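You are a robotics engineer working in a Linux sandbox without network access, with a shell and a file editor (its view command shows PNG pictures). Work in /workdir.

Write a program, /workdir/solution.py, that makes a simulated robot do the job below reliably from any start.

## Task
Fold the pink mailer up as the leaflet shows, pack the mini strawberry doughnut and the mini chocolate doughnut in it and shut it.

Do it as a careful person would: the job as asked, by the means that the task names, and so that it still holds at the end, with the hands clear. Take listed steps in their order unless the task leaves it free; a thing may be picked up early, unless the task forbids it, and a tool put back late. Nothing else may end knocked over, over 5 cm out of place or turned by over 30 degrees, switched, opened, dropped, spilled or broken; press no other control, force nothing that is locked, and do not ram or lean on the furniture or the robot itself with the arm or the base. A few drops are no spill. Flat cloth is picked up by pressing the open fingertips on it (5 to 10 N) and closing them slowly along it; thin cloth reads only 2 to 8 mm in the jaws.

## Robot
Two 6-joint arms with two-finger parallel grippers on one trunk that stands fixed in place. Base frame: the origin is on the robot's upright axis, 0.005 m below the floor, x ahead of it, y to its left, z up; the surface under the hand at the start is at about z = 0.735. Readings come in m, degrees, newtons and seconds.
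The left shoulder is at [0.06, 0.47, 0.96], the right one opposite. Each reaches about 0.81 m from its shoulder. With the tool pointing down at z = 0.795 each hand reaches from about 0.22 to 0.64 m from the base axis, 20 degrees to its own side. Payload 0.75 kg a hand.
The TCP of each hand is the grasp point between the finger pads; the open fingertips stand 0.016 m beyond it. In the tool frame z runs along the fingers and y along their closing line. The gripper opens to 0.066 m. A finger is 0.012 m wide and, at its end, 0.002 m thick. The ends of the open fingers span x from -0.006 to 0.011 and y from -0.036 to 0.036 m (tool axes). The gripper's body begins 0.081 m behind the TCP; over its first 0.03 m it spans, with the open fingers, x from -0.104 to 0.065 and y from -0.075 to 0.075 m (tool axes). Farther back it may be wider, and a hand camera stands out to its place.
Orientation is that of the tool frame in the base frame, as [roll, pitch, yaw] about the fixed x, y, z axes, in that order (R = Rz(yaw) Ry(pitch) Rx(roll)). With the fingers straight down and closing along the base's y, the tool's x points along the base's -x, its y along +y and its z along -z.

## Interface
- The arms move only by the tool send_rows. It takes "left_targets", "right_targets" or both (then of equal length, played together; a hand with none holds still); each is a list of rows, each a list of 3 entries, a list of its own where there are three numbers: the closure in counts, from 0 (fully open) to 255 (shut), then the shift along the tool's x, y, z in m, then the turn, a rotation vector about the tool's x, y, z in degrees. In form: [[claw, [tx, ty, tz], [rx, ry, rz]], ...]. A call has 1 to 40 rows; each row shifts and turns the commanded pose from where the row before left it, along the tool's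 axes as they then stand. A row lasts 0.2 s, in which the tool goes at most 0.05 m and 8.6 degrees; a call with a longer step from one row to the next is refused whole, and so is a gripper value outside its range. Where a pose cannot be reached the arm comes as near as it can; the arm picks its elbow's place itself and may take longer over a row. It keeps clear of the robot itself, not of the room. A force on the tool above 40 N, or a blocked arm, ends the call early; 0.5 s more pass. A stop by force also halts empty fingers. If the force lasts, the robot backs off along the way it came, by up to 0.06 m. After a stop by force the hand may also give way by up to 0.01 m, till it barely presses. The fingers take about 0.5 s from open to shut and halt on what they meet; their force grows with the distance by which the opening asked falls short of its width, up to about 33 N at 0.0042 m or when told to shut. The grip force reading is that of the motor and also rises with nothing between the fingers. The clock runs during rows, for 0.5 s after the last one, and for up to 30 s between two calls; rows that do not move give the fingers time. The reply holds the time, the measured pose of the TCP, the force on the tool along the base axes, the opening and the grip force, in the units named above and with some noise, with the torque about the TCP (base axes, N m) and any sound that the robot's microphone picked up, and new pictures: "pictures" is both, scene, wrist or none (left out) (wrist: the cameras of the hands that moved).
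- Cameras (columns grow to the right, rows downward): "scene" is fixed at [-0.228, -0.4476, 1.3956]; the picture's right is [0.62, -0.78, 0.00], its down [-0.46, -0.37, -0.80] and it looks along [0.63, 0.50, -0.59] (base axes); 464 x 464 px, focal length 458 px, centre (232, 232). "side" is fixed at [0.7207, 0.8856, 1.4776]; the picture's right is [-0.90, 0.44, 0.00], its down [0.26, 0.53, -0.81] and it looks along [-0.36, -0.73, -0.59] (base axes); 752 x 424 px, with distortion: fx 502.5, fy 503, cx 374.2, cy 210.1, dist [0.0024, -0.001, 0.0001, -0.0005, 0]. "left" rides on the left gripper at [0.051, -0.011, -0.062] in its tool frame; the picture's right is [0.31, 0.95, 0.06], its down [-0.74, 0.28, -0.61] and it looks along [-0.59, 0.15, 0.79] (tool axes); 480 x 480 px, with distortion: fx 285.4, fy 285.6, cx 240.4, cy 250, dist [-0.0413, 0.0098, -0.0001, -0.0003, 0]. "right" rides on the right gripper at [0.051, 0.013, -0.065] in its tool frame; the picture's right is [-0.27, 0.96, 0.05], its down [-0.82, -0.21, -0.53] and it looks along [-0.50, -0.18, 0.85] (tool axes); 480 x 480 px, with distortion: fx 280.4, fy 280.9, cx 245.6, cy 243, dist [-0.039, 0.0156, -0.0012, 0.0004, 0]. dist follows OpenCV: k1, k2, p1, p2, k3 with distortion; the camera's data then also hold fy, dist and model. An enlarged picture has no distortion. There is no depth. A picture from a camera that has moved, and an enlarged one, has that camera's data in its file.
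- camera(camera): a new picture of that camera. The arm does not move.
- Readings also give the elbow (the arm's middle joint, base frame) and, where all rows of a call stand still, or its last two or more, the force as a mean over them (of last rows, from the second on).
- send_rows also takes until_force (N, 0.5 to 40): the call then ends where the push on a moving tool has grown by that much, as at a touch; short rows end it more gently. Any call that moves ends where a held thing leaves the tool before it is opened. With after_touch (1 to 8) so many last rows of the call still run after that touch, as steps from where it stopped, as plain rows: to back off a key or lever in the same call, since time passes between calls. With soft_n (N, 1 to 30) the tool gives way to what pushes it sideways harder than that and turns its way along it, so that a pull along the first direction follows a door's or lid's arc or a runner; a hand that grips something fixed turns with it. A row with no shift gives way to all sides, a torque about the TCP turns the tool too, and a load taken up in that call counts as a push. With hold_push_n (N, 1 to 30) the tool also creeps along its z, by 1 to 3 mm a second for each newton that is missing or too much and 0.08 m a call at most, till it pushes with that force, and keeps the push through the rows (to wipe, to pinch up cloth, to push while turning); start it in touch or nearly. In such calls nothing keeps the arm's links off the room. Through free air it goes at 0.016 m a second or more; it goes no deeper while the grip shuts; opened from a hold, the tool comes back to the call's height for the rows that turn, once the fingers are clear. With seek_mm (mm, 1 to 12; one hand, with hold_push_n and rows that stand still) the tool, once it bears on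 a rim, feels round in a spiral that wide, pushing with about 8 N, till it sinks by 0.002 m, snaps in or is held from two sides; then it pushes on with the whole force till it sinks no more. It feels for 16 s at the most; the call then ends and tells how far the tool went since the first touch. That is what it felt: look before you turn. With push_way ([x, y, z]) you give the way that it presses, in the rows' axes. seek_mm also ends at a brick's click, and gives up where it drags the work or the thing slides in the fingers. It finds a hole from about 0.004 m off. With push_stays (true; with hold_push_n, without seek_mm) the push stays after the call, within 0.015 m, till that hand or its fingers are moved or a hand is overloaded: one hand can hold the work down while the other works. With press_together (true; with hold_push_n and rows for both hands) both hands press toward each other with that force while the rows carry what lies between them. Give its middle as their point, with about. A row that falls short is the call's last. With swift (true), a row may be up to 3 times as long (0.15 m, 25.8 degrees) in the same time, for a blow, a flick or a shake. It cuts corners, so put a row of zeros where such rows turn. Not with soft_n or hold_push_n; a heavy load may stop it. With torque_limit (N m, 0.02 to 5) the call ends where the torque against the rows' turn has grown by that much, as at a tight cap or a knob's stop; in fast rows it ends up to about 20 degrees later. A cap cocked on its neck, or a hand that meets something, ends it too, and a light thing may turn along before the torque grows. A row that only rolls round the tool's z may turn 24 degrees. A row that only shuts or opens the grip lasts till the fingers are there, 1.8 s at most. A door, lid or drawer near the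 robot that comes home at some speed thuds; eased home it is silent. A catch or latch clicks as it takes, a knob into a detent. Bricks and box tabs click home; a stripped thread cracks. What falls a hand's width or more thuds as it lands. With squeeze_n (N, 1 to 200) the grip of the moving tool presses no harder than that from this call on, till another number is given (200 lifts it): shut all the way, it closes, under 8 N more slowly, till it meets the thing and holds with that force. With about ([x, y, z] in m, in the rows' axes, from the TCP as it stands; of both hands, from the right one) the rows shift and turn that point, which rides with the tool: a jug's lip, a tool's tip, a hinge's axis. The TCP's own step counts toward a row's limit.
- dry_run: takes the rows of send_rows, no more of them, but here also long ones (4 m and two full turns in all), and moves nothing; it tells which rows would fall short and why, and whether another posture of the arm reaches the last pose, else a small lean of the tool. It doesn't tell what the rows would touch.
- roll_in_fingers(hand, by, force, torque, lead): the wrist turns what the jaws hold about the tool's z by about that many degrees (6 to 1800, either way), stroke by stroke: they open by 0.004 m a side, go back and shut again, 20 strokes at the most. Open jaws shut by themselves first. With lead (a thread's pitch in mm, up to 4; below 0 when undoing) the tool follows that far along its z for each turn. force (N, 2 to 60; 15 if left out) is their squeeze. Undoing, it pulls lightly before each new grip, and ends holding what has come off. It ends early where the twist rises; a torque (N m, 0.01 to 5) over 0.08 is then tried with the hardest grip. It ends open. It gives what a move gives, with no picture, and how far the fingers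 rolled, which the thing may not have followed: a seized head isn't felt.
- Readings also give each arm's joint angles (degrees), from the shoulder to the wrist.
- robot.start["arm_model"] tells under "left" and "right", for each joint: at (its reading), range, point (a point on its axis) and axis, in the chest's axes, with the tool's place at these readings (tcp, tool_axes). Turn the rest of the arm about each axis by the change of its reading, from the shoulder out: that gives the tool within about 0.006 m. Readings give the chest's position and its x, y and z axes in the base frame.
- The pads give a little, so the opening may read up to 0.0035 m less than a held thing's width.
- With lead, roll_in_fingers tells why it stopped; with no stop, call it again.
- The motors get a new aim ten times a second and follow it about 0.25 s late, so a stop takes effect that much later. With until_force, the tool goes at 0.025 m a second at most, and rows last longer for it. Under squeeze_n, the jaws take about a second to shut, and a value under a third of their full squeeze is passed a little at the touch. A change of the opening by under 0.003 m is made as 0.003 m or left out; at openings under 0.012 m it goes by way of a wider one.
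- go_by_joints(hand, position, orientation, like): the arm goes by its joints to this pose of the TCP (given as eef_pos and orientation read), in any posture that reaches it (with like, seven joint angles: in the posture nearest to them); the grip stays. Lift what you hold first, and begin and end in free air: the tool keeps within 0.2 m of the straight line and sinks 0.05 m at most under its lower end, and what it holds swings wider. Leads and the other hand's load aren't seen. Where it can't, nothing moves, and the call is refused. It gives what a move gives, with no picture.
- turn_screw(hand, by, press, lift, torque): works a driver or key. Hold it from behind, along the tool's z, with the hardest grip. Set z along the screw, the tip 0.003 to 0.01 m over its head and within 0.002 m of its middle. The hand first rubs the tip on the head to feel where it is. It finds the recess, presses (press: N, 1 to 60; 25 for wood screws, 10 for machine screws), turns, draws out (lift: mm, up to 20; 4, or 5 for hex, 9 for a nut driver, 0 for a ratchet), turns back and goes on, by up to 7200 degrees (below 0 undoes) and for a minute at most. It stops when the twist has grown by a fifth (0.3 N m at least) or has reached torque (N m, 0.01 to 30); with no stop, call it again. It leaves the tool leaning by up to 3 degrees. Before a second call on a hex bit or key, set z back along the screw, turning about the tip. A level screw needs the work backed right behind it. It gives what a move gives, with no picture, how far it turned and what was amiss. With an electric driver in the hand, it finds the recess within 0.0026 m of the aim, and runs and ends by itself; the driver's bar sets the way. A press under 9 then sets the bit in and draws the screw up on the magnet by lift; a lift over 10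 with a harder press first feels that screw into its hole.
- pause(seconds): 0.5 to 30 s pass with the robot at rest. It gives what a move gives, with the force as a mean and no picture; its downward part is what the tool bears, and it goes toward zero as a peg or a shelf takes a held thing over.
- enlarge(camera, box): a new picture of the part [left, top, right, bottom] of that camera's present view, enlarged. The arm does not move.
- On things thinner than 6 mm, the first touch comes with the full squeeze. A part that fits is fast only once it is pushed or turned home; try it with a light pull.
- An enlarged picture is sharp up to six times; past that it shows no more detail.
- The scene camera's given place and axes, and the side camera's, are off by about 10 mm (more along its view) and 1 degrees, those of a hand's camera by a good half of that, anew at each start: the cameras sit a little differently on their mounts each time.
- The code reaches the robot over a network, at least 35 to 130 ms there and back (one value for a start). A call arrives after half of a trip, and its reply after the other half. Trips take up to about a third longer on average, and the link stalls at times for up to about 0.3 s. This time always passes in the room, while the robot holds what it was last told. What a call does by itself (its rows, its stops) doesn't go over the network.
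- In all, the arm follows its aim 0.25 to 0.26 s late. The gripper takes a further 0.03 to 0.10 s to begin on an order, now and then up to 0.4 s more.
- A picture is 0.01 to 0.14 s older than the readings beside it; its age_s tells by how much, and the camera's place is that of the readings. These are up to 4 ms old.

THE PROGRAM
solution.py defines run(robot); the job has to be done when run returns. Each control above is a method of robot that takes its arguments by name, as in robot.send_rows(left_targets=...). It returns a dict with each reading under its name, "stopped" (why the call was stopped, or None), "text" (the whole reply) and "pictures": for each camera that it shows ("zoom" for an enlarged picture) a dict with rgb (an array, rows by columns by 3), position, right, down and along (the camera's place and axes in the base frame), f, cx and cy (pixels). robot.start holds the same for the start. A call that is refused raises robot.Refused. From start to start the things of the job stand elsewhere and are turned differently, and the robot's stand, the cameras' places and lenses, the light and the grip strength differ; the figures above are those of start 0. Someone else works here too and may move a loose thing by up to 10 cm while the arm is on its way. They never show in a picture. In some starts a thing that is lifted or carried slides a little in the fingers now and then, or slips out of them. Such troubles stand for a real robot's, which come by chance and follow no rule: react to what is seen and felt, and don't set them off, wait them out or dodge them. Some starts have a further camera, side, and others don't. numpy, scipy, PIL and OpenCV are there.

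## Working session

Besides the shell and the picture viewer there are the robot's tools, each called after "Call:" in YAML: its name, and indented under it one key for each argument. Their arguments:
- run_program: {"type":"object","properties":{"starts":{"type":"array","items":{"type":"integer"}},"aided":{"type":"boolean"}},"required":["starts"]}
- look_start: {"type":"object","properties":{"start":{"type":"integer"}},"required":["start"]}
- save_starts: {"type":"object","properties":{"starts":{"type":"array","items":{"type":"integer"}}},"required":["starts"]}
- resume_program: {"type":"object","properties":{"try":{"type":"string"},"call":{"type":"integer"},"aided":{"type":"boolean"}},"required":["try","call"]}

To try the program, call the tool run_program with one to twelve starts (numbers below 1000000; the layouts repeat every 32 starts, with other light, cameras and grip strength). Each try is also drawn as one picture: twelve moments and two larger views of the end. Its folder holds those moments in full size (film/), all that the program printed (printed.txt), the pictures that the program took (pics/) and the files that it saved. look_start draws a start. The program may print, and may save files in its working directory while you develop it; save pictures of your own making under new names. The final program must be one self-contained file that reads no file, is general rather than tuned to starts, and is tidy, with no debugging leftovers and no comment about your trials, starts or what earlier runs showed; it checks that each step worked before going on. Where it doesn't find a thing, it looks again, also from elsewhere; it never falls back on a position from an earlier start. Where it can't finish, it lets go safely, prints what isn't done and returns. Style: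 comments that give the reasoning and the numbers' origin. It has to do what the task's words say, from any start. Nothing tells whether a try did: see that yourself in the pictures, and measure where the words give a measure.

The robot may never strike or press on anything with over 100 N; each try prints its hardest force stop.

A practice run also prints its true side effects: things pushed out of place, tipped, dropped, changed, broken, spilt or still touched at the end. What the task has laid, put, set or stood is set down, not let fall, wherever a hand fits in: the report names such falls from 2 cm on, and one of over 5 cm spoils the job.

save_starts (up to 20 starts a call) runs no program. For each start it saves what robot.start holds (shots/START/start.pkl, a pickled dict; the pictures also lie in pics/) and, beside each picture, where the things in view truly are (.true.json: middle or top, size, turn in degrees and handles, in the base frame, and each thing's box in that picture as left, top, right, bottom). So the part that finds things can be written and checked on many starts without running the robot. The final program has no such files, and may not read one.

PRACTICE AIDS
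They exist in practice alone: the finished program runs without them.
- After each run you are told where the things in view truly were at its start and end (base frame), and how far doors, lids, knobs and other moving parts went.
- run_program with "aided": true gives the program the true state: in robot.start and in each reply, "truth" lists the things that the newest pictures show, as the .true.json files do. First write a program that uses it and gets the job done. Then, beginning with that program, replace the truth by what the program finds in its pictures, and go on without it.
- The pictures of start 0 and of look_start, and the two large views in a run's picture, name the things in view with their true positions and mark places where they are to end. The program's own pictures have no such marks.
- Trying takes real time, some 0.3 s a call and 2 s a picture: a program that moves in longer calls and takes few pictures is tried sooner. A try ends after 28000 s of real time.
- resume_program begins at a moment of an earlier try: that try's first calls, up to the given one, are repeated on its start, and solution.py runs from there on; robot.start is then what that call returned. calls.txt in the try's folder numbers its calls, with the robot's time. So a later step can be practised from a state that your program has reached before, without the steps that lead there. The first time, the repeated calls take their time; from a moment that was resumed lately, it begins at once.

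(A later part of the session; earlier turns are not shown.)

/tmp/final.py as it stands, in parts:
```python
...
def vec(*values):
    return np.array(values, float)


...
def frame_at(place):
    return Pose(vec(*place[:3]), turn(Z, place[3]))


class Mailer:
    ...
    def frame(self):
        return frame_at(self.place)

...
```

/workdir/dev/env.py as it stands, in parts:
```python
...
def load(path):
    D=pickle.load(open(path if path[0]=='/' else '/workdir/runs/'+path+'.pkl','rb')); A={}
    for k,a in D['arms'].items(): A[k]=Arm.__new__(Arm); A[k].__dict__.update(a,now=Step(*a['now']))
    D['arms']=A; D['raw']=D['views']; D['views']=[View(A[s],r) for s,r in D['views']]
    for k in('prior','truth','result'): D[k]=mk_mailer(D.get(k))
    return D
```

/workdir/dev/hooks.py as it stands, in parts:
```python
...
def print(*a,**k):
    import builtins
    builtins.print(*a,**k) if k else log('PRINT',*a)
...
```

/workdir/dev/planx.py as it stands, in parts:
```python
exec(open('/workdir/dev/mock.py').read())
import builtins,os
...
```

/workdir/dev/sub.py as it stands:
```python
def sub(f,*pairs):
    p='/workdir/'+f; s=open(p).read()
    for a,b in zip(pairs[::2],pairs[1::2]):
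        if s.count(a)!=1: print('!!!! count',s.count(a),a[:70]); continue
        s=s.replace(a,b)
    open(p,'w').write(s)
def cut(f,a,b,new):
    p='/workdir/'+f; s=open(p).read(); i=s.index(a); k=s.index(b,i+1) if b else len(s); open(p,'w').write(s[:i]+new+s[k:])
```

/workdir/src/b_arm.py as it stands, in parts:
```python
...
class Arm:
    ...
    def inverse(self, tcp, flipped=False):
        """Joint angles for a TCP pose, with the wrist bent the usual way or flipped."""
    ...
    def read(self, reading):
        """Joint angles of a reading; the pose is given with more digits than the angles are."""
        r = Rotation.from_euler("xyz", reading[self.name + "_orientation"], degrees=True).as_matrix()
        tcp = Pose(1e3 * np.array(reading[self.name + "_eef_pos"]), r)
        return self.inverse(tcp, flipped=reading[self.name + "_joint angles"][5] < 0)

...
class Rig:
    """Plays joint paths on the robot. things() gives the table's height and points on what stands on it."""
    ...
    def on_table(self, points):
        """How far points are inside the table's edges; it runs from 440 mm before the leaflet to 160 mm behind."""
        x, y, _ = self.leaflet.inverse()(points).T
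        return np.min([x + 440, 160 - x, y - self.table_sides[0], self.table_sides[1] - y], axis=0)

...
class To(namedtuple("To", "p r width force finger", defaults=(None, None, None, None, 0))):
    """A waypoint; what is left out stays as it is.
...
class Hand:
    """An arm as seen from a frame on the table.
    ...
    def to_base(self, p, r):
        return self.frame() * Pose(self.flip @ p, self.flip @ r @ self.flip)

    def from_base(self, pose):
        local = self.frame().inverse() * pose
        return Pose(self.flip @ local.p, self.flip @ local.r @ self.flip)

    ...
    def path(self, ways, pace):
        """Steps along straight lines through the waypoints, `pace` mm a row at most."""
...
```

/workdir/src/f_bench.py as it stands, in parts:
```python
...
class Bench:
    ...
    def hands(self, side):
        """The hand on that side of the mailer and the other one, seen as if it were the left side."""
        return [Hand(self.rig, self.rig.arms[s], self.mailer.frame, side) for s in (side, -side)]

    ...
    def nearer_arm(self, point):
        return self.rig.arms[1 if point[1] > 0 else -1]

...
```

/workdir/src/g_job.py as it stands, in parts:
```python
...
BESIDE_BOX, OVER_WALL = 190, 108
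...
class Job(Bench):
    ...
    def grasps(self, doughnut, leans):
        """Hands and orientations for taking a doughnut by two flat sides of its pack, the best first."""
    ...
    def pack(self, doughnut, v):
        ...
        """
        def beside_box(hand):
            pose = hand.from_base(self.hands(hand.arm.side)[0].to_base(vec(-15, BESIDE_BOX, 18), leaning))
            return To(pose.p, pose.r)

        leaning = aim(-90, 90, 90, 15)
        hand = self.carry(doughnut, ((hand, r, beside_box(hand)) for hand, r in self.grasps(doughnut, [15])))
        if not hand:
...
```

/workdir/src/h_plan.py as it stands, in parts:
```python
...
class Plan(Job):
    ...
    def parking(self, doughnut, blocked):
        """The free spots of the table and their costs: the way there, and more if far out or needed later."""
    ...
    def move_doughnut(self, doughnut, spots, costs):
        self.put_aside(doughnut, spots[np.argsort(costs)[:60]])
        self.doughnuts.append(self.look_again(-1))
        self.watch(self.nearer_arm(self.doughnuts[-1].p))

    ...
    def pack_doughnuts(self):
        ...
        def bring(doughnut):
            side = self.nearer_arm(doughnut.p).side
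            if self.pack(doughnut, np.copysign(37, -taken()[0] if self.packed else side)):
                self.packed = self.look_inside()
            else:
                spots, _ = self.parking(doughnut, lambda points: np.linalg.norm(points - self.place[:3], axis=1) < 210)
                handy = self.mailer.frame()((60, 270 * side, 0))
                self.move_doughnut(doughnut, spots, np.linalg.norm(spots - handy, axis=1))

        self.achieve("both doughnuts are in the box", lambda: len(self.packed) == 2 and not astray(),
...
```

```bash
cd /workdir && cat src/b_arm.py
```

```text
# ---------------------------------------------------------------- arms

# Link sizes, from robot.start["arm_model"].
UPPER_ARM = vec(59.55, 0, 300)
FOREARM, WRIST_TO_TCP = 300.0, 200.0
ELBOW_STRAIGHT = np.arctan2(UPPER_ARM[0], UPPER_ARM[2])
# The joints' ranges, less a margin for the offsets that commands are given.
Q_LOW = np.radians([-170, -100, 15, -170, -100, -170])
Q_HIGH = np.radians([170, 68, 175, 170, 123, 170])
FINGERTIP = vec(2.1, 0, 16)  # the middle between the finger ends, in the tool frame
OPEN = 66.0
# The joints give way like springs (N mm per radian), so a force is had by aiming beyond.
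JOINT_STIFFNESS = 1e3 * vec(100, 265, 227, 25, 80, 10)

# The hand as boxes, from the fingertips: rail, camera, bracket, body and wrist.
HAND_BOXES = np.array([((-27, 23), (-75, 75), (-127, -97)), ((42, 63), (-22, 22), (-97, -77)),
                       ((-114, -62), (-25, 25), (-160, -110)), ((-37, 33), (-35, 35), (-236, -127))], float)
HAND_POINTS = np.vstack([np.stack(np.meshgrid(*[np.linspace(*span, 4) for span in box]), -1).reshape(-1, 3)
                         for box in HAND_BOXES] + [np.zeros(3)])
# The hand camera's place, from the fingertips, and the middle of the part of its view that the fingers leave free.
CAMERA, SIGHT = vec(49, 0, -80), vec(-0.42, 0, 0.9)
# The plate that carries the arms overhangs the table: its front, underside and top.
PLATE_FRONT, PLATE_LOW, PLATE_TOP = 168, 785, 833

# Ways round an obstacle for the left hand, shortest first.
DETOURS = sorted((vec(*d) for d in product((0, -60, -120, 60), (0, 70, 140), (0, 50, 110))), key=np.linalg.norm)

Step = namedtuple("Step", "q width force")


class Arm:
    """Kinematics of one arm, its errors, and what it was last told."""

    def __init__(self, name, reading):
        self.name = name
        self.side = 1 if name == "left" else -1
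        self.shoulder = vec(60, 470 * self.side, 960.2)
        self.q_error = np.zeros(6)  # true joint angles less the read ones
        self.base_error = np.zeros(3)
        self.camera_error = np.zeros(6)
        self.colour_counts = None  # how often each colour has shown in this hand's pictures, on and beside the mailer
        self.palette = None  # for each colour, how likely it is the mailer's
        self.now = Step(self.read(reading), 1e3 * reading[name + "_width"], np.zeros(3))
        self.loaded = False  # whether it holds a doughnut
        self.command = self.now.q
        self.last_moved = self.now.q
        self.heading = np.zeros(6)  # the way in which each joint last moved

    def links(self, q):
        """The pose of each link at its joint, then that of the TCP."""
        waist = Pose(self.shoulder, spin(Z, q[0]))
        upper = waist * Pose(r=spin(Y, q[1]))
        elbow = upper * Pose(UPPER_ARM, spin(Y, q[2]))
        forearm = elbow * Pose(FOREARM * Z, spin(Z, q[3]))
        wrist = forearm * Pose(r=spin(Y, q[4]))
        flange = wrist * Pose(r=spin(Z, q[5]))
        return waist, upper, elbow, forearm, wrist, flange, flange * Pose(WRIST_TO_TCP * Z)

    def tcp(self, q):
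        return self.links(q)[-1]

    def inverse(self, tcp, flipped=False):
        """Joint angles for a TCP pose, with the wrist bent the usual way or flipped."""
        w = tcp.p - WRIST_TO_TCP * tcp.r[:, 2] - self.shoulder
        upper = np.linalg.norm(UPPER_ARM)
        far = min(np.linalg.norm(w), upper + FOREARM - 0.01)
        slope = np.arctan2(np.hypot(w[0], w[1]), w[2])
        q0 = np.arctan2(w[1], w[0])
        q1 = slope - np.arccos((upper**2 + far**2 - FOREARM**2) / (2 * upper * far)) - ELBOW_STRAIGHT
        q2 = slope + np.arccos((FOREARM**2 + far**2 - upper**2) / (2 * FOREARM * far)) - q1
        m = (spin(Z, q0) @ spin(Y, q1 + q2)).T @ tcp.r
        q3, q4, q5 = np.arctan2(m[1, 2], m[0, 2]), np.arccos(min(m[2, 2], 1)), np.arctan2(m[2, 1], -m[2, 0])
        if flipped:
            q3, q4, q5 = q3 - np.copysign(np.pi, q3), -q4, q5 - np.copysign(np.pi, q5)
        return vec(q0, q1, q2, q3, q4, q5)

    def read(self, reading):
        """Joint angles of a reading; the pose is given with more digits than the angles are."""
        r = Rotation.from_euler("xyz", reading[self.name + "_orientation"], degrees=True).as_matrix()
        tcp = Pose(1e3 * np.array(reading[self.name + "_eef_pos"]), r)
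        return self.inverse(tcp, flipped=reading[self.name + "_joint angles"][5] < 0)

    def as_read(self, q):
        d, m = np.degrees(q), -self.side
        return [m * d[0], d[1], 0.0, d[2], m * d[3], d[4], m * d[5]]

    def true_tcp(self, q):
        return Pose(self.base_error) * self.tcp(q + self.q_error)

    def tip(self, q):
        """Where the fingertips truly are when the joints read q."""
        return self.true_tcp(q) * Pose(FINGERTIP)

    def solve(self, tip, flipped=False):
        tcp = Pose(-self.base_error) * tip * Pose(-FINGERTIP)
        q = self.inverse(tcp, flipped) - self.q_error
        if (q < Q_LOW).any() or (q > Q_HIGH).any():
            raise Trouble(f"the {self.name} hand cannot reach {tip.p.round()} (joints {np.degrees(q).round()})")
        return q

    def between(self, start, goal, stride=1):
        """Even steps of the joints, each short enough for `stride` rows."""
        count = 1 + int(np.abs(goal - start).max() / np.radians(10 * stride))
        while True:
            qs = np.linspace(start, goal, count + 1)
            tcps = [self.tcp(q) for q in qs]
            excess = max(max(np.linalg.norm(b.p - a.p) / 25, np.linalg.norm(turn_between(a.r, b.r)) / 5.5)
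                         for a, b in zip(tcps, tcps[1:])) / stride
            if excess < 1:
                return qs[1:]
            count = 1 + int(count * excess)

    def joint_torques(self, links, point, force, joints=6):
        axes = (Z, Y, Y, Z, Y, Z)
        return vec(*[np.cross(point - link.p, force) @ link.r @ axis * (j < joints)
                     for j, (link, axis) in enumerate(zip(links, axes))])

    def aim_for(self, step):
        """The joint command under which the arm comes to rest at step.q, pushing with step.force."""
        q, links = step.q, self.links(step.q)
        # Each link's mass (kg) and its centre; they give the sag and the load-dependent friction.
        masses = ((1, 0.79, (20, 0, 226)), (2, 0.32, (0, 0, 106)), (3, 0.41, (0, 0, -49)),
                  (4, 0.2, (0, 0, 70)), (5, 0.6, (-25, 0, 110)))
        weight = 1e-3 * sum(self.joint_torques(links, links[k](c), -9.81 * m * Z, k + 1) for k, m, c in masses)
        sag = vec(0, 0.172, 0.15, 0.5, 0, 0) * weight
        friction = vec(0.17, 0.55 + 0.068 * abs(weight[1]), 0.45, 0.24, 0.26, 0.2)
        change = q - self.last_moved
        moves = (np.abs(change) > 1e-3) | (change * self.heading > 0)
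        self.heading = np.where(moves, np.sign(change), self.heading)
        self.last_moved = np.where(moves, q, self.last_moved)
        push = self.joint_torques(links, links[-1](FINGERTIP), step.force) / JOINT_STIFFNESS
        return q + np.radians(friction * self.heading - sag) + push

    def row(self, step):
        """The row that leads from the last command to this step."""
        before = self.tcp(self.command)
        self.command, self.now = self.aim_for(step), step
        after = self.tcp(self.command)
        closure = float(np.clip(255 * (1 - step.width / OPEN), 0, 255))
        return [closure, (1e-3 * (after.p - before.p) @ before.r).tolist(), turn_between(before.r, after.r).tolist()]


def adjoin(q, other):
    """Whether the joints get from one pose to a near one without one of them having to swing round."""
    return np.abs(q - other).max() < 1


def hand_gap(tip, width, points, empty=False):
    """How far a hand, with its tapering fingers and what may be between them, keeps from the points."""
    half = width / 2
    fingers = [((-x, x), (-y, y), z) for x, y, z in (
        (9 if empty else max(half, 9), half + 6, (-25, 0)), (19, half + 20, (-60, -25)), (28, half + 28, (-97, -60)))]
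    boxes, local = np.vstack([HAND_BOXES, fingers]), tip.inverse()(points)[:, None]
    return np.maximum(boxes[..., 0] - local, local - boxes[..., 1]).max(2).min()


def plate_gap(points):
    return np.maximum(points[:, 0] - PLATE_FRONT, points[:, 2] - PLATE_TOP).min()


def leaflet_gap(leaflet, points):
    """How far points are from the leaflet, an A3 sheet that leans back by 27 degrees."""
    x, y, z = leaflet.inverse()(points).T
    return np.max([0.45 * z - 0.89 * x, np.abs(y) - 210, z - 265], axis=0)


class Rig:
    """Plays joint paths on the robot. things() gives the table's height and points on what stands on it."""

    def __init__(self, robot, things):
        self.robot = robot
        self.reading = robot.start
        self.arms = {1: Arm("left", robot.start), -1: Arm("right", robot.start)}
        self.leaflet = self.table_sides = None
        self.things = things

    def room(self, arm, q):
        """How far a hand keeps from the leaflet and from the robot's plate.

        The robot itself refuses to come within about 10 mm of its plate, going by its readings.
        """
        true, read = arm.tip(q)(HAND_POINTS), arm.tcp(q)(HAND_POINTS + FINGERTIP)
        gap = min(plate_gap(true), plate_gap(read) - 9)
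        return min(gap, leaflet_gap(self.leaflet, true).min()) if self.leaflet else gap

    def on_table(self, points):
        """How far points are inside the table's edges; it runs from 440 mm before the leaflet to 160 mm behind."""
        x, y, _ = self.leaflet.inverse()(points).T
        return np.min([x + 440, 160 - x, y - self.table_sides[0], self.table_sides[1] - y], axis=0)

    def obstacles(self, arm):
        """The table's height, and points on the things and on the other hand."""
        table, points = self.things()
        other = self.arms[-arm.side]
        return table, np.vstack([points, other.tip(other.now.q)(HAND_POINTS)])

    def clearance(self, arm, width, empty=False):
        """A function of the joint angles: how far the hand then keeps from everything."""
        table, points = self.obstacles(arm)

        def gap(q):
            tip = arm.tip(q)
            return min(self.room(arm, q), hand_gap(tip, width, points, empty), tip(HAND_POINTS)[:, 2].min() - table)

        return gap

    def route(self, arm, goal, width):
        """Joint angles that lead to the goal 20 mm clear of everything, by the shortest detour that is needed."""
        start, gap = arm.now.q, self.clearance(arm, width)
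        needed, best = min(20, gap(start) - 3, gap(goal) - 3), (-np.inf, None)
        for offset, share in product(DETOURS, (0.5, 0.2, 0.8)):
            via = start + share * (goal - start)
            try:
                via = arm.solve(Pose(offset * (1, arm.side, 1)) * arm.tip(via), via[4] < 0) if offset.any() else via
            except Trouble:
                continue
            qs, least = np.vstack([arm.between(start, via, 2), arm.between(via, goal, 2)]), np.inf
            for q in qs:
                least = min(least, gap(q))
                if least <= best[0]:
                    break
            else:
                best = least, via
            if best[0] >= needed:
                break
        return np.vstack([arm.between(start, best[1]), arm.between(best[1], goal)])

    def call(self, control, **arguments):
        try:
            self.reading = control(**arguments)
        except self.robot.Refused as refusal:
            raise Trouble(f"a move was refused: {refusal}") from None

    def sync(self, arm):
        """Rows are relative and their errors add up; an absolute move makes the command known again."""
        tcp = arm.tcp(arm.command)
        self.call(self.robot.go_by_joints, hand=arm.name, position=(1e-3 * tcp.p).tolist(),
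                  orientation=Rotation.from_matrix(tcp.r).as_euler("xyz", degrees=True).tolist(),
                  like=arm.as_read(arm.command))

    def play(self, paths, **options):
        """paths: {arm: steps}. One more row at the end lets the joints arrive."""
        done, count = 0, 1 + max(len(path) for path in paths.values())
        while done < count:
            batch = range(done, min(done + 40, count))
            rows = {arm.name + "_targets": [arm.row(path[min(i, len(path) - 1)]) for i in batch]
                    for arm, path in paths.items()}
            self.call(self.robot.send_rows, **rows, **options)
            text, stopped = self.reading["text"], self.reading["stopped"]
            if not stopped and "out of reach" not in text:
                done = batch.stop
                continue
            for arm in paths:
                arm.command = arm.read(self.reading)
                arm.now = Step(arm.command, arm.now.width, np.zeros(3))
                self.sync(arm)
            # Card that brushes both fingers counts as held, so it may "leave the tool" harmlessly.
            row = re.search(r"stopped in row (\d+).*left the tool", text)
            if not row:
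                raise Trouble(f"a move was cut short: {stopped or 'out of reach'}")
            for arm in paths:
                if arm.loaded:
                    arm.loaded = False
                    raise Trouble("a doughnut has slipped out")
            done += int(row.group(1))

    def width(self, arm):
        return 1e3 * self.reading[arm.name + "_width"]


class To(namedtuple("To", "p r width force finger", defaults=(None, None, None, None, 0))):
    """A waypoint; what is left out stays as it is.

    p is the middle between the fingertips, or with finger = +1 or -1 the end of the pad
    on that side of the tool's y. force is what the hand is to push with.
    """

    def middle(self, r, width):
        return vec(*self.p) - r[:, 1] * self.finger * width / 2

    def moved(self, offset):
        return self._replace(p=vec(*self.p) + offset)

    def back(self, distance, width=None):
        """The same pose drawn back along the fingers, without the push."""
        return self._replace(p=vec(*self.p) - distance * self.r[:, 2], force=NO_FORCE,
                             width=self.width if width is None else width)


def sighting(target, azimuth, dip, distance, roll=0, lean=0):
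    """The waypoint from which the hand camera sees a point from that far."""
    r = aim(azimuth, dip, roll, lean)
    return To(vec(*target) - r @ (CAMERA + distance * SIGHT), r, OPEN)


class Hand:
    """An arm as seen from a frame on the table.

    With mirror = -1 the frame's y is turned round, so that a move written for the left
    side of the mailer serves the right side too.
    """

    def __init__(self, rig, arm, frame, mirror):
        self.rig, self.arm, self.frame = rig, arm, frame
        self.flip = np.diag([1.0, mirror, 1.0])

    def to_base(self, p, r):
        return self.frame() * Pose(self.flip @ p, self.flip @ r @ self.flip)

    def from_base(self, pose):
        local = self.frame().inverse() * pose
        return Pose(self.flip @ local.p, self.flip @ local.r @ self.flip)

    def pose(self):
        return self.from_base(self.arm.tip(self.arm.now.q))

    def measured(self):
        return self.from_base(self.arm.tip(self.arm.read(self.rig.reading)))

    def solve(self, p, r, flipped, margin=-3):
        tip = self.to_base(p, r)
        q = self.arm.solve(tip, flipped)
        if self.rig.room(self.arm, q) < margin:
            raise Trouble(f"the {self.arm.name} hand has no room at {tip.p.round()}")
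        return q

    def gap(self, way):
        """How far the empty hand keeps from everything at a waypoint."""
        return self.rig.clearance(self.arm, way.width, True)(self.solve(way.middle(way.r, way.width), way.r, False))

    def joints(self, way, flipped=False):
        """The joint angles for a waypoint if the hand reaches it with some room to spare, else None."""
        try:
            q = self.solve(way.middle(way.r, way.width or 0), way.r, flipped, margin=6)
        except Trouble:
            return None
        return q if np.all((q > Q_LOW + 0.03) & (q < Q_HIGH - 0.03)) and abs(q[4]) > 0.2 else None

    def can(self, way, flipped=False):
        return self.joints(way, flipped) is not None

    def path(self, ways, pace):
        """Steps along straight lines through the waypoints, `pace` mm a row at most."""
        last, here, steps = self.arm.now, self.pose(), []
        for way in ways:
            r = here.r if way.r is None else way.r
            width = last.width if way.width is None else way.width
            p = here.p if way.p is None else way.middle(r, width)
            force = last.force if way.force is None else self.frame().r @ self.flip @ way.force
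            swing = turn_between(here.r, r)
            count = int(np.ceil(max(1, np.linalg.norm(p - here.p) / pace, np.linalg.norm(swing) / 5,
                                    np.linalg.norm(force - last.force) / 6,
                                    abs(way.finger * (width - last.width)) / 6)))
            q = last.q
            for t in np.arange(1, count + 1) / count:
                between = here.r @ Rotation.from_rotvec(t * swing, degrees=True).as_matrix()
                q, before = self.solve(here.p + t * (p - here.p), between, q[4] < 0), q
                if not adjoin(q, before):
                    raise Trouble(f"the {self.arm.name} wrist would have to flip over")
                steps.append(Step(q, last.width + t * (width - last.width), last.force + t * (force - last.force)))
            last, here = steps[-1], Pose(p, r)
        return steps

    def move(self, *ways, pace=8, dwell=0.0, **options):
        steps = self.path(ways, pace)
        self.rig.play({self.arm: steps + steps[-1:] * round(dwell / 0.2)}, **options)

    def move_to_first(self, places, pace, **options):
        """Goes straight to the first of the places that it gets to without touching anything, or else at all."""
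        def touches(path):
            return min(gap(step.q) for step in [self.arm.now] + path) < 3

        paths, gap = [], self.rig.clearance(self.arm, self.arm.now.width, True)
        for place in places:
            with suppress(Trouble):
                paths.append(self.path([To(place)], pace))
        if paths:
            self.rig.play({self.arm: min(paths, key=touches)}, **options)

    def travel(self, way, flipped=False):
        """Goes through free air, with all joints turning evenly."""
        start = self.arm.now
        width = start.width if way.width is None else way.width
        goal = self.solve(way.middle(way.r, width), way.r, flipped)
        steps = [Step(q, width, np.zeros(3)) for q in self.rig.route(self.arm, goal, max(width, self.width()))]
        if flipped != (start.q[4] < 0):
            # Rows cannot tell the two bends of the wrist apart, so the straight wrist is passed by an absolute move.
            self.rig.play({self.arm: [start] + [step for step in steps if step.q[4] * np.sign(goal[4]) < -0.2]})
            steps = [step for step in steps if step.q[4] * np.sign(goal[4]) > 0.2] or steps[-1:]
            self.arm.row(steps[0])
            self.rig.sync(self.arm)
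        self.rig.play({self.arm: steps})
        self.rig.sync(self.arm)

    def lane(self, start, goal, margin):
        """Level waypoints for a held doughnut, round what stands on the table, if there is a way.

        This is an A* search in steps of 25 mm and 15 degrees, which are checked half way too. It keeps
        12 mm of room unless it starts with less, and every mm that is missing from 35 costs 5 mm of way.
        It stays `margin` inside the table's brink, and farther where that costs little.
        """
        def way(node):
            return To(start.p + (*node[:2], 0), turn(Z, node[2]) @ start.r)

        def gap(node):
            return hand_gap(self.to_base(*way(node)[:2]), 54, points)

        (_, points), last = self.rig.obstacles(self.arm), self.joints(goal)
        seen, queue = {}, [(0, 0, gap((0, 0, 0)), [(0, 0, 0)])]
        while queue and len(seen) < 4000 and last is not None:
            _, cost, room_before, nodes = heappop(queue)
            node, before = nodes[-1], nodes[-2:][0]
            if node in seen:
                continue
            here, room = way(node), min(gap(node), gap(np.add(node, before) / 2))
            if room < min(12, room_before - 1):
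                continue
            q = seen[node] = self.joints(here)
            if q is None or not adjoin(q, seen[before]):
                continue
            brink = self.rig.on_table(self.arm.tip(q).p)
            if brink < margin:
                continue
            left = np.linalg.norm(goal.p - here.p) + np.linalg.norm(turn_between(here.r, goal.r))
            if left < 26 and adjoin(q, last):
                return [way(node) for node in nodes] + [goal]
            cost += max(5 * (35 - room), 8 * (15 - self.rig.room(self.arm, q)), 2 * (70 - brink), 0)
            for step in product((-25, 0, 25), (-25, 0, 25), (-15, 0, 15)):
                total = cost + np.linalg.norm(step)
                heappush(queue, (total + 2 * left, total, room, nodes + [tuple(np.add(node, step))]))
        return []

    def in_place(self):
        """The hand is normally within 7 mm of its aim; more means that it is blocked or has slipped off."""
        return np.linalg.norm(self.measured().p - self.pose().p) < 10

    def check_place(self):
        if not self.in_place():
            raise Trouble(f"the {self.arm.name} hand is blocked or has slipped off")

    def shift(self, offset, **options):
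        self.move(To(force=NO_FORCE), To(self.pose().p + offset), **options)

    def width(self):
        return self.rig.width(self.arm)
```

```bash
cd /workdir && cat > /tmp/e.py <<'EOF'
import sys; sys.path.insert(0,'/workdir/dev')
from sub import sub
sub('src/g_job.py','''        def beside_box(hand):
            pose = hand.from_base(self.hands(hand.arm.side)[0].to_base(vec(-15, BESIDE_BOX, 18), leaning))
            return To(pose.p, pose.r)
''','''        def beside_box(hand):
            """As far from the wing as the robot's plate allows."""
            box = self.hands(hand.arm.side)[0]
            poses = [hand.from_base(box.to_base(vec(u, BESIDE_BOX, 18), leaning)) for u in (-15, -10, -5)]
            return max((To(pose.p, pose.r) for pose in poses), key=hand.can)
''')
sub('src/h_plan.py','''                spots, _ = self.parking(doughnut, lambda points: np.linalg.norm(points - self.place[:3], axis=1) < 210)
                handy = self.mailer.frame()((60, 270 * side, 0))
                self.move_doughnut(doughnut, spots, np.linalg.norm(spots - handy, axis=1))
''','''                box = self.mailer.frame()
                spots, _ = self.parking(doughnut, lambda points: abs(box.inverse()(points)[:, 1]) < BESIDE_BOX - 15)
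                self.move_doughnut(doughnut, spots, np.linalg.norm(spots - box((60, 270 * side, 0)), axis=1))
''')
EOF
python3 /tmp/e.py; export OMP_NUM_THREADS=1; (python3 dev/planx.py 690 706 956 507 > /tmp/q1 2>&1 &  python3 dev/planx.py 857 790 875 671 > /tmp/q2 2>&1; wait); cut -c1-420 /tmp/q1 /tmp/q2; cat dev/px dev/pxs
```

```text
690 l[468 -321] -33 b[252 -127 -31] place [354 30] side 1 [524 54]>[580 60] slide[8 157 31] [579 60]>[350 210]
706 l[531 424] 11 b[276 198 26] place [354 45] side -1 [506 -44]>[600 -30] slide[ 0 -153 -26] ! there is no room within reach to put a doughnu 
    pack_one:230<achieve:37<pack_doughnuts:249 lost
956 l[557 -283] -12 b[285 -186 -10] place [360 -45] side 1 [409 45]>[590 50] slide[0 141 10] ! there is no room within reach to put a doughnu 
    pack_one:230<achieve:37<pack_doughnuts:249 lost
507 l[482 297] 30 b[255 121 32] place [354 -30] side -1 [531 -24]>[590 -30] slide[ 5 -151 -32] [362 387]>[360 400] ! there is no room within reach to put a doughnu 
    pack_one:230<achieve:37<pack_doughnuts:249 lost
857 l[488 -292] -34 b[255 -126 -31] place [354 30] side 1 [466 94]>[590 60] slide[5 156 31] ! there is no room within reach to put a doughnu 
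    pack_one:230<achieve:37<pack_doughnuts:249 lost
790 l[663 -17] 5 b[352 11  8] place [354  0] side 1 slide[-42 -11 -8] [323 311]>[430 360]
875 l[566 253] 11 b[284 198  6] place [354 45] side -1 [398 -32]>[580 -110] slide[ 0 -153  -6] [404 417]>[430 420] BRINK-27
671 l[549 307] 13 b[273 205 13] place [360 45] side -1 ! there is no room within reach to put a doughnu ! the right hand cannot reach [380 90 805] ( ! it is not so that the blank is at the work pla ! the left hand has no room at [148 291 825] ! the right hand has no room at [190 111 771] 
    move_one:144<achieve:37<clear_the_way:149<slide:155<achieve:37<set_out:162 lost
#!/bin/bash
cd /workdir; export OMP_NUM_THREADS=1; python3 dev/planx.py $(seq $1 2 $2) > /tmp/p1 2>&1 & python3 dev/planx.py $(seq $(($1+1)) 2 $2) > /tmp/p2 2>&1; wait; dev/pxs
#!/bin/bash
cat /tmp/p1 /tmp/p2 | grep -c '^[0-9]';  cat /tmp/p1 /tmp/p2 | sed 's/BRINK1[0-9]//g' | grep -E '!|[A-Z]|^ ' | sed 's/slide\[[^]]*\]/s/g; s/place //; s/side //; s/table [-0-9.]*//' | cut -c1-240
```

```bash
cd /workdir && diff /tmp/px2.py dev/planx.py | head -30; cat dev/mock.py | head -70
```

```text
38,52d37
<     cnt=[0]
<     def pk(d,v,pk=pk):
<         r=pk(d,v)
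<         if not r:
<             G=j.grasps(d,[15]); builtins.print('  pack',d.p.round(),'box',j.mailer.place.round(),'grasps',[h.arm.side for h,r in G],'all',[h.arm.side for h,r in j.grasps(d,(0,15,-15,28,-28,40,-40))])
<             for sd in(1,-1):
<                 h=j.hands(sd)[0]; w=To(vec(-15,BESIDE_BOX,18),aim(-90,90,90,15))
<                 try: q=h.arm.solve(h.to_base(w.p,w.r)); builtins.print('     beside',sd,h.can(w),np.degrees(q).round(),'room %.0f'%j.rig.room(h.arm,q),'gap %.0f'%hand_gap(h.to_base(w.p,w.r),54,j.rig.obstacles(h.arm)[1]))
<                 except Trouble as e: builtins.print('     ',e)
<             cnt[0]+=1
<             if cnt[0]>1: raise RuntimeError('stop')
<         return r
<     def pa(d,sp,pa=pa):
<         try: pa(d,sp)
<         except Trouble: builtins.print('  put',d.p.round(),'far',[round(np.linalg.norm((d.p-a.shoulder)[:2])) for a in j.rig.arms.values()],len(j.grasps(d,(0,15,-15,28,-28,40,-40))),len(j.grasps(d,(49,-49))),len(sp)); raise
exec(open('/workdir/dev/env.py').read()); exec(compile(open('/workdir/dev/hooks.py').read(),'hooks','exec')); _out.append(sys.stdout)
class Mock:
    Refused=RuntimeError
    def __init__(s,start=12,check=True): s.start=pickle.load(open(f'/workdir/shots/{start}/start.pkl','rb')); s.check=check; s.rows=0
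    def send_rows(s,**kw):
        for k in('left_targets','right_targets'):
            for r in kw.get(k,[]):
                s.rows+=1
                if np.linalg.norm(r[1])>.05 or np.linalg.norm(r[2])>8.6: raise RuntimeError('long row %s'%r)
        return s.start
    def go_by_joints(s,**kw): return s.start
def where(e): return '<'.join('%s:%d'%(f.name,f.lineno) for f in traceback.extract_tb(e.__traceback__)[:0:-1] if 'g_job' in f.filename or 'f_bench' in f.filename or 'h_' in f.filename)+' '+str(e)
def mock_job(place,start=12,check=True):
    j=make_job(Mock(start,check)); j.mailer=Mailer(place)
    for a in j.rig.arms.values(): j.watch(a)
    return j
def steps(j,s):
    A=j.mailer.angles; F=j.mailer.frame
    return [lambda:j.fold_wall('front',s,137),lambda:j.fold_wall('back',s,137),lambda:A.update(back=68),
      *[lambda w=w,k=k:j.fold_ear(w,k,156) for k in(s,-s) for w in('back','front')],lambda:j.roll_side(-s),lambda:j.roll_side(s),lambda:(j.let_go(),j.square_up(s,10),j.seat_tabs(s)),
      lambda:j.pack(Doughnut(F()((120,280,0)),20),38),lambda:j.pack(Doughnut(F()((120,-280,0)),40),-28),lambda:j.fold_lid_edges(),lambda:j.close()]
def try_steps(j,S):
    bad=[]
    for f in S:
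        try: f()
        except (Trouble,RuntimeError) as e:
            bad.append(where(e)); j.at_work.clear(); r=j.rig.robot.send_rows; j.rig.robot.send_rows=lambda **k:j.rig.robot.start; o=_out[0]; _out[0]=open('/dev/null','w')
            for a in j.rig.arms.values(): j.watch(a)
            j.rig.robot.send_rows=r; _out[0]=o
    return bad
Hand.measured=Hand.pose; Hand.width=lambda s:max(s.arm.now.width,50 if sys._getframe(1).f_code.co_name!='travel' else 0)
```

```bash
cd /workdir && python3 - <<'EOF'
s=open('/tmp/px2.py').read()
s=s.replace("""len(j.grasps(d,(49,-49))),len(sp)); raise""","""len(j.grasps(d,(49,-49))),len(sp),sp[:3,:2].tolist(),'doughnuts',[n.p.round() for n in j.doughnuts]); raise""")
s=s.replace("IM=[]\n","""IM=[]
_l=Hand.lane
def lane(s,a,b,m):
    r=_l(s,a,b,m)
    if not r: builtins.print('   nolane',s.arm.name,s.to_base(*a[:2]).p.round(),s.to_base(*a[:2]).r[:,2].round(2),s.to_base(*a[:2]).r[:,0].round(2),'>',s.to_base(*b[:2]).p.round(),s.to_base(*b[:2]).r[:,0].round(2),m)
    return r
Hand.lane=lane
""")
open('/tmp/px3.py','w').write(s)
EOF
export OMP_NUM_THREADS=1; (python3 /tmp/px3.py 706 956 > /tmp/q1 2>&1 &  python3 /tmp/px3.py 507 857 > /tmp/q2 2>&1; wait); cut -c1-260 /tmp/q1 /tmp/q2 | grep -v -- '-inf'
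```

```text
  pack [599. -31. 724.] box [359.  48. 724.  -0.] grasps [] all [-1, -1, -1, -1, -1, -1]
     beside 1 True [-46.  25. 126.  32.  19. 107.] room 20 gap 27
     beside -1 True [  55.   33.  108.  -24.   34. -107.] room 20 gap 27
  put [599. -31. 724.] far [736, 695] 6 4 0 [] doughnuts []
706 l[531 424] 11 b[276 198 26] place [354 45] side -1 [506 -44]>[600 -30] slide[ 0 -153 -26] ! there is no room within reach to put a doughnu 
    pack_one:230<achieve:37<pack_doughnuts:249 lost
  pack [589.  52. 731.] box [357. -38. 731.   2.] grasps [] all [1, 1, 1, 1, 1, 1, 1, 1, 1, 1, 1, 1, 1, 1, 1, 1, 1]
     beside 1 True [-56.  29. 111.  24.  31. 106.] room 19 gap 27
     beside -1 True [  46.   24.  125.  -26.   22. -114.] room 24 gap 27
  put [589.  52. 731.] far [675, 743] 17 2 0 [] doughnuts []
956 l[557 -283] -12 b[285 -186 -10] place [360 -45] side 1 [409 45]>[590 50] slide[0 141 10] ! there is no room within reach to put a doughnu 
    pack_one:230<achieve:37<pack_doughnuts:249 lost
  pack [590. -29. 730.] box [359. -20. 730.   0.] grasps [] all [-1, -1, -1, -1, -1, -1, -1]
     beside 1 True [-53.  28. 114.  23.  29. 108.] room 20 gap 27
     beside -1 True [  49.   25.  122.  -26.   26. -109.] room 19 gap 27
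   nolane right [590. -29. 748.] [ 0.4  0.5 -0.8] [0.5 0.6 0.6] > [290. 170. 748.] [0.1 0.8 0.6] 12
   nolane right [590. -29. 748.] [ 0.4  0.5 -0.8] [-0.5 -0.6 -0.6] > [290. 170. 748.] [-0.1 -0.8 -0.6] 12
   nolane right [590. -29. 748.] [ 0.4  0.5 -0.8] [0.5 0.6 0.6] > [280. 170. 748.] [0.1 0.8 0.6] 12
   nolane right [590. -29. 748.] [ 0.4  0.5 -0.8] [-0.5 -0.6 -0.6] > [280. 170. 748.] [-0.1 -0.8 -0.6] 12
   nolane right [590. -29. 748.] [ 0.5  0.5 -0.8] [0.6 0.5 0.6] > [310. 180. 748.] [0.2 0.7 0.6] 12
   nolane right [590. -29. 748.] [ 0.5  0.5 -0.8] [-0.6 -0.5 -0.6] > [310. 180. 748.] [-0.2 -0.7 -0.6] 12
   nolane right [590. -29. 748.] [ 0.5  0.4 -0.8] [-0.6 -0.4 -0.6] > [310. 180. 748.] [-0.3 -0.7 -0.6] 12
   nolane right [590. -29. 748.] [ 0.4  0.5 -0.8] [-0.5 -0.6 -0.6] > [310. 180. 748.] [-0.5 -0.6 -0.6] 12
  put [590. -29. 730.] far [728, 689] 7 4 20 [[340.0, 170.0], [330.0, 170.0], [320.0, 170.0]] doughnuts [array([360., 402., 730.])]
507 l[482 297] 30 b[255 121 32] place [354 -30] side -1 [531 -24]>[590 -30] slide[ 5 -151 -32] [362 387]>[360 400] ! there is no room within reach to put a doughnu 
    pack_one:230<achieve:37<pack_doughnuts:249 lost
  pack [593.  60. 734.] box [353.  35. 734.   1.] grasps [] all [1, 1, 1, 1, 1, 1, 1, 1, 1, 1, 1, 1]
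     beside 1 True [-48.  23. 126.  27.  25. 106.] room 12 gap 27
     beside -1 True [  54.   28.  112.  -24.   32. -107.] room 22 gap 27
   nolane left [593.  60. 752.] [ 0.4 -0.2 -0.9] [ 0.8 -0.3  0.5] > [ 330. -150.  752.] [ 0.6 -0.7  0.5] 12
   nolane left [593.  60. 752.] [ 0.6 -0.3 -0.8] [-0.7  0.4 -0.6] > [ 320. -150.  752.] [-0.7  0.4 -0.6] 12
   nolane left [593.  60. 752.] [ 0.4 -0.2 -0.9] [ 0.8 -0.3  0.5] > [ 320. -150.  752.] [ 0.6 -0.7  0.5] 12
   nolane left [593.  60. 752.] [ 0.6 -0.3 -0.8] [-0.7  0.4 -0.6] > [ 310. -150.  752.] [-0.7  0.4 -0.6] 12
   nolane left [593.  60. 752.] [ 0.3 -0.3 -0.9] [-0.6  0.7 -0.5] > [ 310. -150.  752.] [-0.6  0.7 -0.5] 12
   nolane left [593.  60. 752.] [ 0.5 -0.4 -0.8] [-0.6  0.5 -0.6] > [ 310. -160.  752.] [-0.6  0.5 -0.6] 12
   nolane left [593.  60. 752.] [ 0.4 -0.3 -0.9] [-0.7  0.6 -0.5] > [ 300. -160.  752.] [-0.3  0.8 -0.5] 12
   nolane left [593.  60. 752.] [ 0.3 -0.3 -0.9] [ 0.6 -0.7  0.5] > [ 300. -160.  752.] [ 0.2 -0.9  0.5] 12
  put [593.  60. 734.] far [673, 752] 12 0 39 [[380.0, -150.0], [370.0, -150.0], [360.0, -150.0]] doughnuts []
857 l[488 -292] -34 b[255 -126 -31] place [354 30] side 1 [466 94]>[590 60] slide[5 156 31] ! there is no room within reach to put a doughnu 
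    pack_one:230<achieve:37<pack_doughnuts:249 lost
```

```bash
cd /workdir && python3 - <<'EOF'
s=open('/tmp/px3.py').read()
s=s.replace("""            cnt[0]+=1
""","""            cnt[0]+=1
            sd=j.nearer_arm(d.p).side; builtins.print('   edge',[[round(j.rig.on_table(j.mailer.frame()((u,sd*v,0)))) for v in (150,190)] for u in (-60,0,60,120,180)])
""").replace("if not r: builtins.print('   nolane'","if 0: builtins.print('   nolane'")
open('/tmp/px3.py','w').write(s)
EOF
export OMP_NUM_THREADS=1; (python3 /tmp/px3.py 706 956 > /tmp/q1 2>&1 &  python3 /tmp/px3.py 507 857 > /tmp/q2 2>&1; wait); cut -c1-260 /tmp/q1 /tmp/q2 | grep -E 'edge|^[0-9]'; python3 - <<'EOF'
exec(open('/workdir/dev/env.py').read())
D=pickle.load(open('/workdir/dev/lay3.pkl','rb'))
for k in (D if isinstance(D,dict) else range(len(D))):
    d=D[k]; rig=Rig.__new__(Rig); rig.leaflet=frame_at(d['leaflet']); rig.table_sides=(d['side'],d['side']+800)
    e=[round(rig.on_table(vec(357,s*190,730))) for s in(1,-1)]
    if min(e)<90: print(k,e,np.round(d['place']))
EOF
```

```text
   edge [[35, -5], [23, -16], [12, -28], [0, -39], [-11, -50]]
706 l[531 424] 11 b[276 198 26] place [354 45] side -1 [506 -44]>[600 -30] slide[ 0 -153 -26] ! there is no room within reach to put a doughnu 
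   edge [[51, 12], [36, -3], [22, -17], [8, -31], [-6, -45]]
956 l[557 -283] -12 b[285 -186 -10] place [360 -45] side 1 [409 45]>[590 50] slide[0 141 10] ! there is no room within reach to put a doughnu 
   edge [[48, 29], [45, 10], [15, -20], [-15, -49], [-44, -79]]
507 l[482 297] 30 b[255 121 32] place [354 -30] side -1 [531 -24]>[590 -30] slide[ 5 -151 -32] [362 387]>[360 400] ! there is no room within reach to put a doughnu 
   edge [[12, -11], [61, 39], [41, 8], [7, -26], [-27, -60]]
857 l[488 -292] -34 b[255 -126 -31] place [354 30] side 1 [466 94]>[590 60] slide[5 156 31] ! there is no room within reach to put a doughnu 
18 [82, 180] [ 326. -152.  728.   -9.]
30 [76, 208] [293. -88. 730. -11.]
16 [176, 71] [337. 101. 733.  14.]
26 [141, 88] [338. 201. 721.  -5.]
28 [30, 122] [ 380. -122.  722.   -9.]
5 [273, 50] [273.  16. 735.  35.]
14 [58, 225] [ 276. -197.  738.   -5.]
20 [158, 53] [342. -13. 724.  23.]
22 [275, 73] [264. 127. 740.  28.]
29 [58, 149] [ 300. -149.  726.   -5.]
```

```bash
cd /workdir && timeout 570 dev/px 1000 1130
```

```text
(no output)
```

```bash
cd /workdir && cat src/a_geom.py src/c_mailer.py
```

```text
"""Folds the pink mailer, packs the two doughnuts and shuts the lid.

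Lengths are in mm and angles in degrees (joint angles in radians) unless a name says otherwise.
"""
import re
from collections import namedtuple
from contextlib import suppress
from functools import lru_cache
from heapq import heappop, heappush
from itertools import islice, product

import cv2
import numpy as np
from scipy.ndimage import gaussian_filter, gaussian_filter1d
from scipy.optimize import least_squares
from scipy.spatial.transform import Rotation

X, Y, Z = np.eye(3)
NO_FORCE = (0, 0, 0)


class Trouble(Exception):
    """A step cannot be done, or did not work."""


def vec(*values):
    return np.array(values, float)


def unit(v):
    return np.asarray(v, float) / np.linalg.norm(v)


def turn(axis, degrees):
    return spin(axis, np.radians(degrees))


def spin(axis, radians):
    x, y, z = axis
    k = np.array([[0, -z, y], [z, 0, -x], [-y, x, 0]], float)
    return np.eye(3) + np.sin(radians) * k + (1 - np.cos(radians)) * k @ k


def turn_between(r0, r1):
    """Rotation vector (degrees, in r0's axes) that leads from r0 to r1."""
    return Rotation.from_matrix(r0.T @ r1).as_rotvec(degrees=True)


class Pose:
    """A rigid motion; calling it moves points."""

    def __init__(self, p=(0, 0, 0), r=np.eye(3)):
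        self.p, self.r = np.asarray(p, float), r

    def __call__(self, points):
        return np.asarray(points, float) @ self.r.T + self.p

    def __mul__(self, other):
        return Pose(self(other.p), self.r @ other.r)

    def inverse(self):
        return Pose(-self.p @ self.r, self.r.T)


def small_motion(six):
    return Pose(six[:3], cv2.Rodrigues(np.radians(six[3:]))[0])


def aim(azimuth, dip, roll=0, lean=0):
    """Tool orientation that points along `azimuth`, `dip` below the level.

    At roll 0 the jaws close level and the hand camera hangs below. `lean` then tips
    the whole hand toward -x.
    """
    level = np.column_stack([-Z, Y, X])
    return turn(Y, -lean) @ turn(Z, azimuth) @ turn(Y, dip) @ level @ turn(Z, roll)


# ---------------------------------------------------------------- the mailer

# The mailer's frame lies on the table under the middle of its floor: u points to the lid,
# v to the left. The sizes were measured on rectified pictures of the flat blank.
CARD = 2.7
FLOOR_U, FLOOR_V = 47.4, 93.2
EAR_V, EAR_END = 89.85, 133.7
TOP_V, INNER_V, INNER_END = 164.3, 171.15, 240.7
LID_U, FLAP_U, FLAP_END, WING_V = 118.5, 210.0, 275.8, 82.0
BLANK_MIDDLE = vec(50, 0, 0)  # its centre of area

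Panel = namedtuple("Panel", "parent pivot axis outline")


def both_halves(half):
    return half + [(u, -v) for u, v in half[::-1] if v]


def make_panels():
    """Panels by name, parents first. Names of paired panels carry their side, +1 for the left."""
    panels = {
        "floor": Panel(None, (0, 0), Z, both_halves([(-FLOOR_U, FLOOR_V), (FLOOR_U, FLOOR_V)])),
        "front": Panel("floor", (-FLOOR_U, 0), Y, both_halves(
            [(-107.5, 0), (-109.1, 5.8), (-113, 9.6), (-118.4, 11.2), (-118.4, EAR_V), (-FLOOR_U, EAR_V)])),
        "back": Panel("floor", (FLOOR_U, 0), -Y, both_halves([(FLOOR_U, EAR_V), (LID_U, EAR_V)])),
        "lid": Panel("back", (LID_U, 0), -Y, both_halves([(LID_U, WING_V), (FLAP_U, WING_V)])),
        "flap": Panel("lid", (FLAP_U, 0), -Y, both_halves(
            [(FLAP_U, 78), (253.5, 77.9), (261.2, 76.4), (268.5, 72), (274, 64), (FLAP_END, 55)])),
    }
    ear = [(50.9, EAR_V), (50.9, 129.3), (55, EAR_END), (100.7, EAR_END), (115.4, 108.8), (116.5, EAR_V)]
    wing = [(122, WING_V), (122.8, 93), (126, 103.5), (130, 111), (139.5, 124.7), (148, 134),
            (160.3, 144.5), (181.8, 144.6), (204.8, WING_V)]
    inner = [(-45, INNER_V), (-42, INNER_END), (-10.4, INNER_END), (-8.1, 243.8),
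             (8.1, 243.8), (10.4, INNER_END), (42, INNER_END), (45, INNER_V)]
    for side in (1, -1):
        for name, parent, hinge, outline in (
                ("front ear", "front", EAR_V, [(-u, v) for u, v in ear]),
                ("back ear", "back", EAR_V, ear),
                ("wing", "lid", WING_V, wing),
                ("outer", "floor", FLOOR_V, [(-49.2, FLOOR_V), (-49.2, TOP_V), (49.2, TOP_V), (49.2, FLOOR_V)]),
                ("top", ("outer", side), TOP_V, [(-45, TOP_V), (-45, INNER_V), (45, INNER_V), (45, TOP_V)]),
                ("inner", ("top", side), INNER_V, inner)):
            panels[name, side] = Panel(parent, (0, side * hinge), side * X, [(u, side * v) for u, v in outline])
    return panels


PANELS = make_panels()


@lru_cache(256)
def crease(name, angle):
    """The motion of a panel against its parent; creases turn about the middle of the card."""
    panel = PANELS[name]
    pivot, r = vec(*panel.pivot, CARD / 2), turn(panel.axis, angle)
    return Pose(pivot - r @ pivot, r)


def frame_at(place):
    return Pose(vec(*place[:3]), turn(Z, place[3]))


class Mailer:
    """Where the mailer lies and how far each crease is folded."""

    def __init__(self, place):
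        self.place = vec(*place)  # x, y, z and yaw
        self.rock = np.zeros(6)  # a fit may let it tip a little off the table
        self.angles = dict.fromkeys(PANELS, 0.0)

    def frame(self):
        return frame_at(self.place)

    def panel_poses(self):
        """For each panel, the motion from its place in the flat blank to the base frame."""
        poses = {None: self.frame() * small_motion(self.rock)}
        for name, panel in PANELS.items():
            poses[name] = poses[panel.parent] * crease(name, self.angles[name])
        del poses[None]
        return poses
```

```bash
cd /workdir && sleep 20; pgrep -f planx; dev/pxs; cat dev/p32
```

```text
89
1008 l[562 258] 13 b[272 191 10] [354 45] -1 [383 -95]>[390 -130] s [372 450]>[370 480] [393 -129]>[580 -90] BRINK-30 [582 -93]>[330 -150]
1070 l[689 166] 13 b[390 118 13] [366 45] 1 [540 -59]>[520 -140] s [369 411]>[370 480] BRINK8
1043 l[671 -254] -15 b[382 -129 -12] [366 -45] -1 s ! there is no room within reach to put a doughnu 
    pack_one:230<achieve:37<pack_doughnuts:249 lost
1079 l[645 -239] -10 b[338 -203  -9] [360 -45] -1 [521 48]>[540 100] s BRINK-5
#!/bin/bash
cd /workdir; export OMP_NUM_THREADS=1; python3 dev/plan32.py $(seq 0 15) > /tmp/p1 2>&1 & python3 dev/plan32.py $(seq 16 31) > /tmp/p2 2>&1; wait; cat /tmp/p1 /tmp/p2 | grep -E '!|[A-Z]|^ ' | sed 's/slide\[[^]]*\]/s/g; s/place //; s/side //' | cut -c1-200
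```

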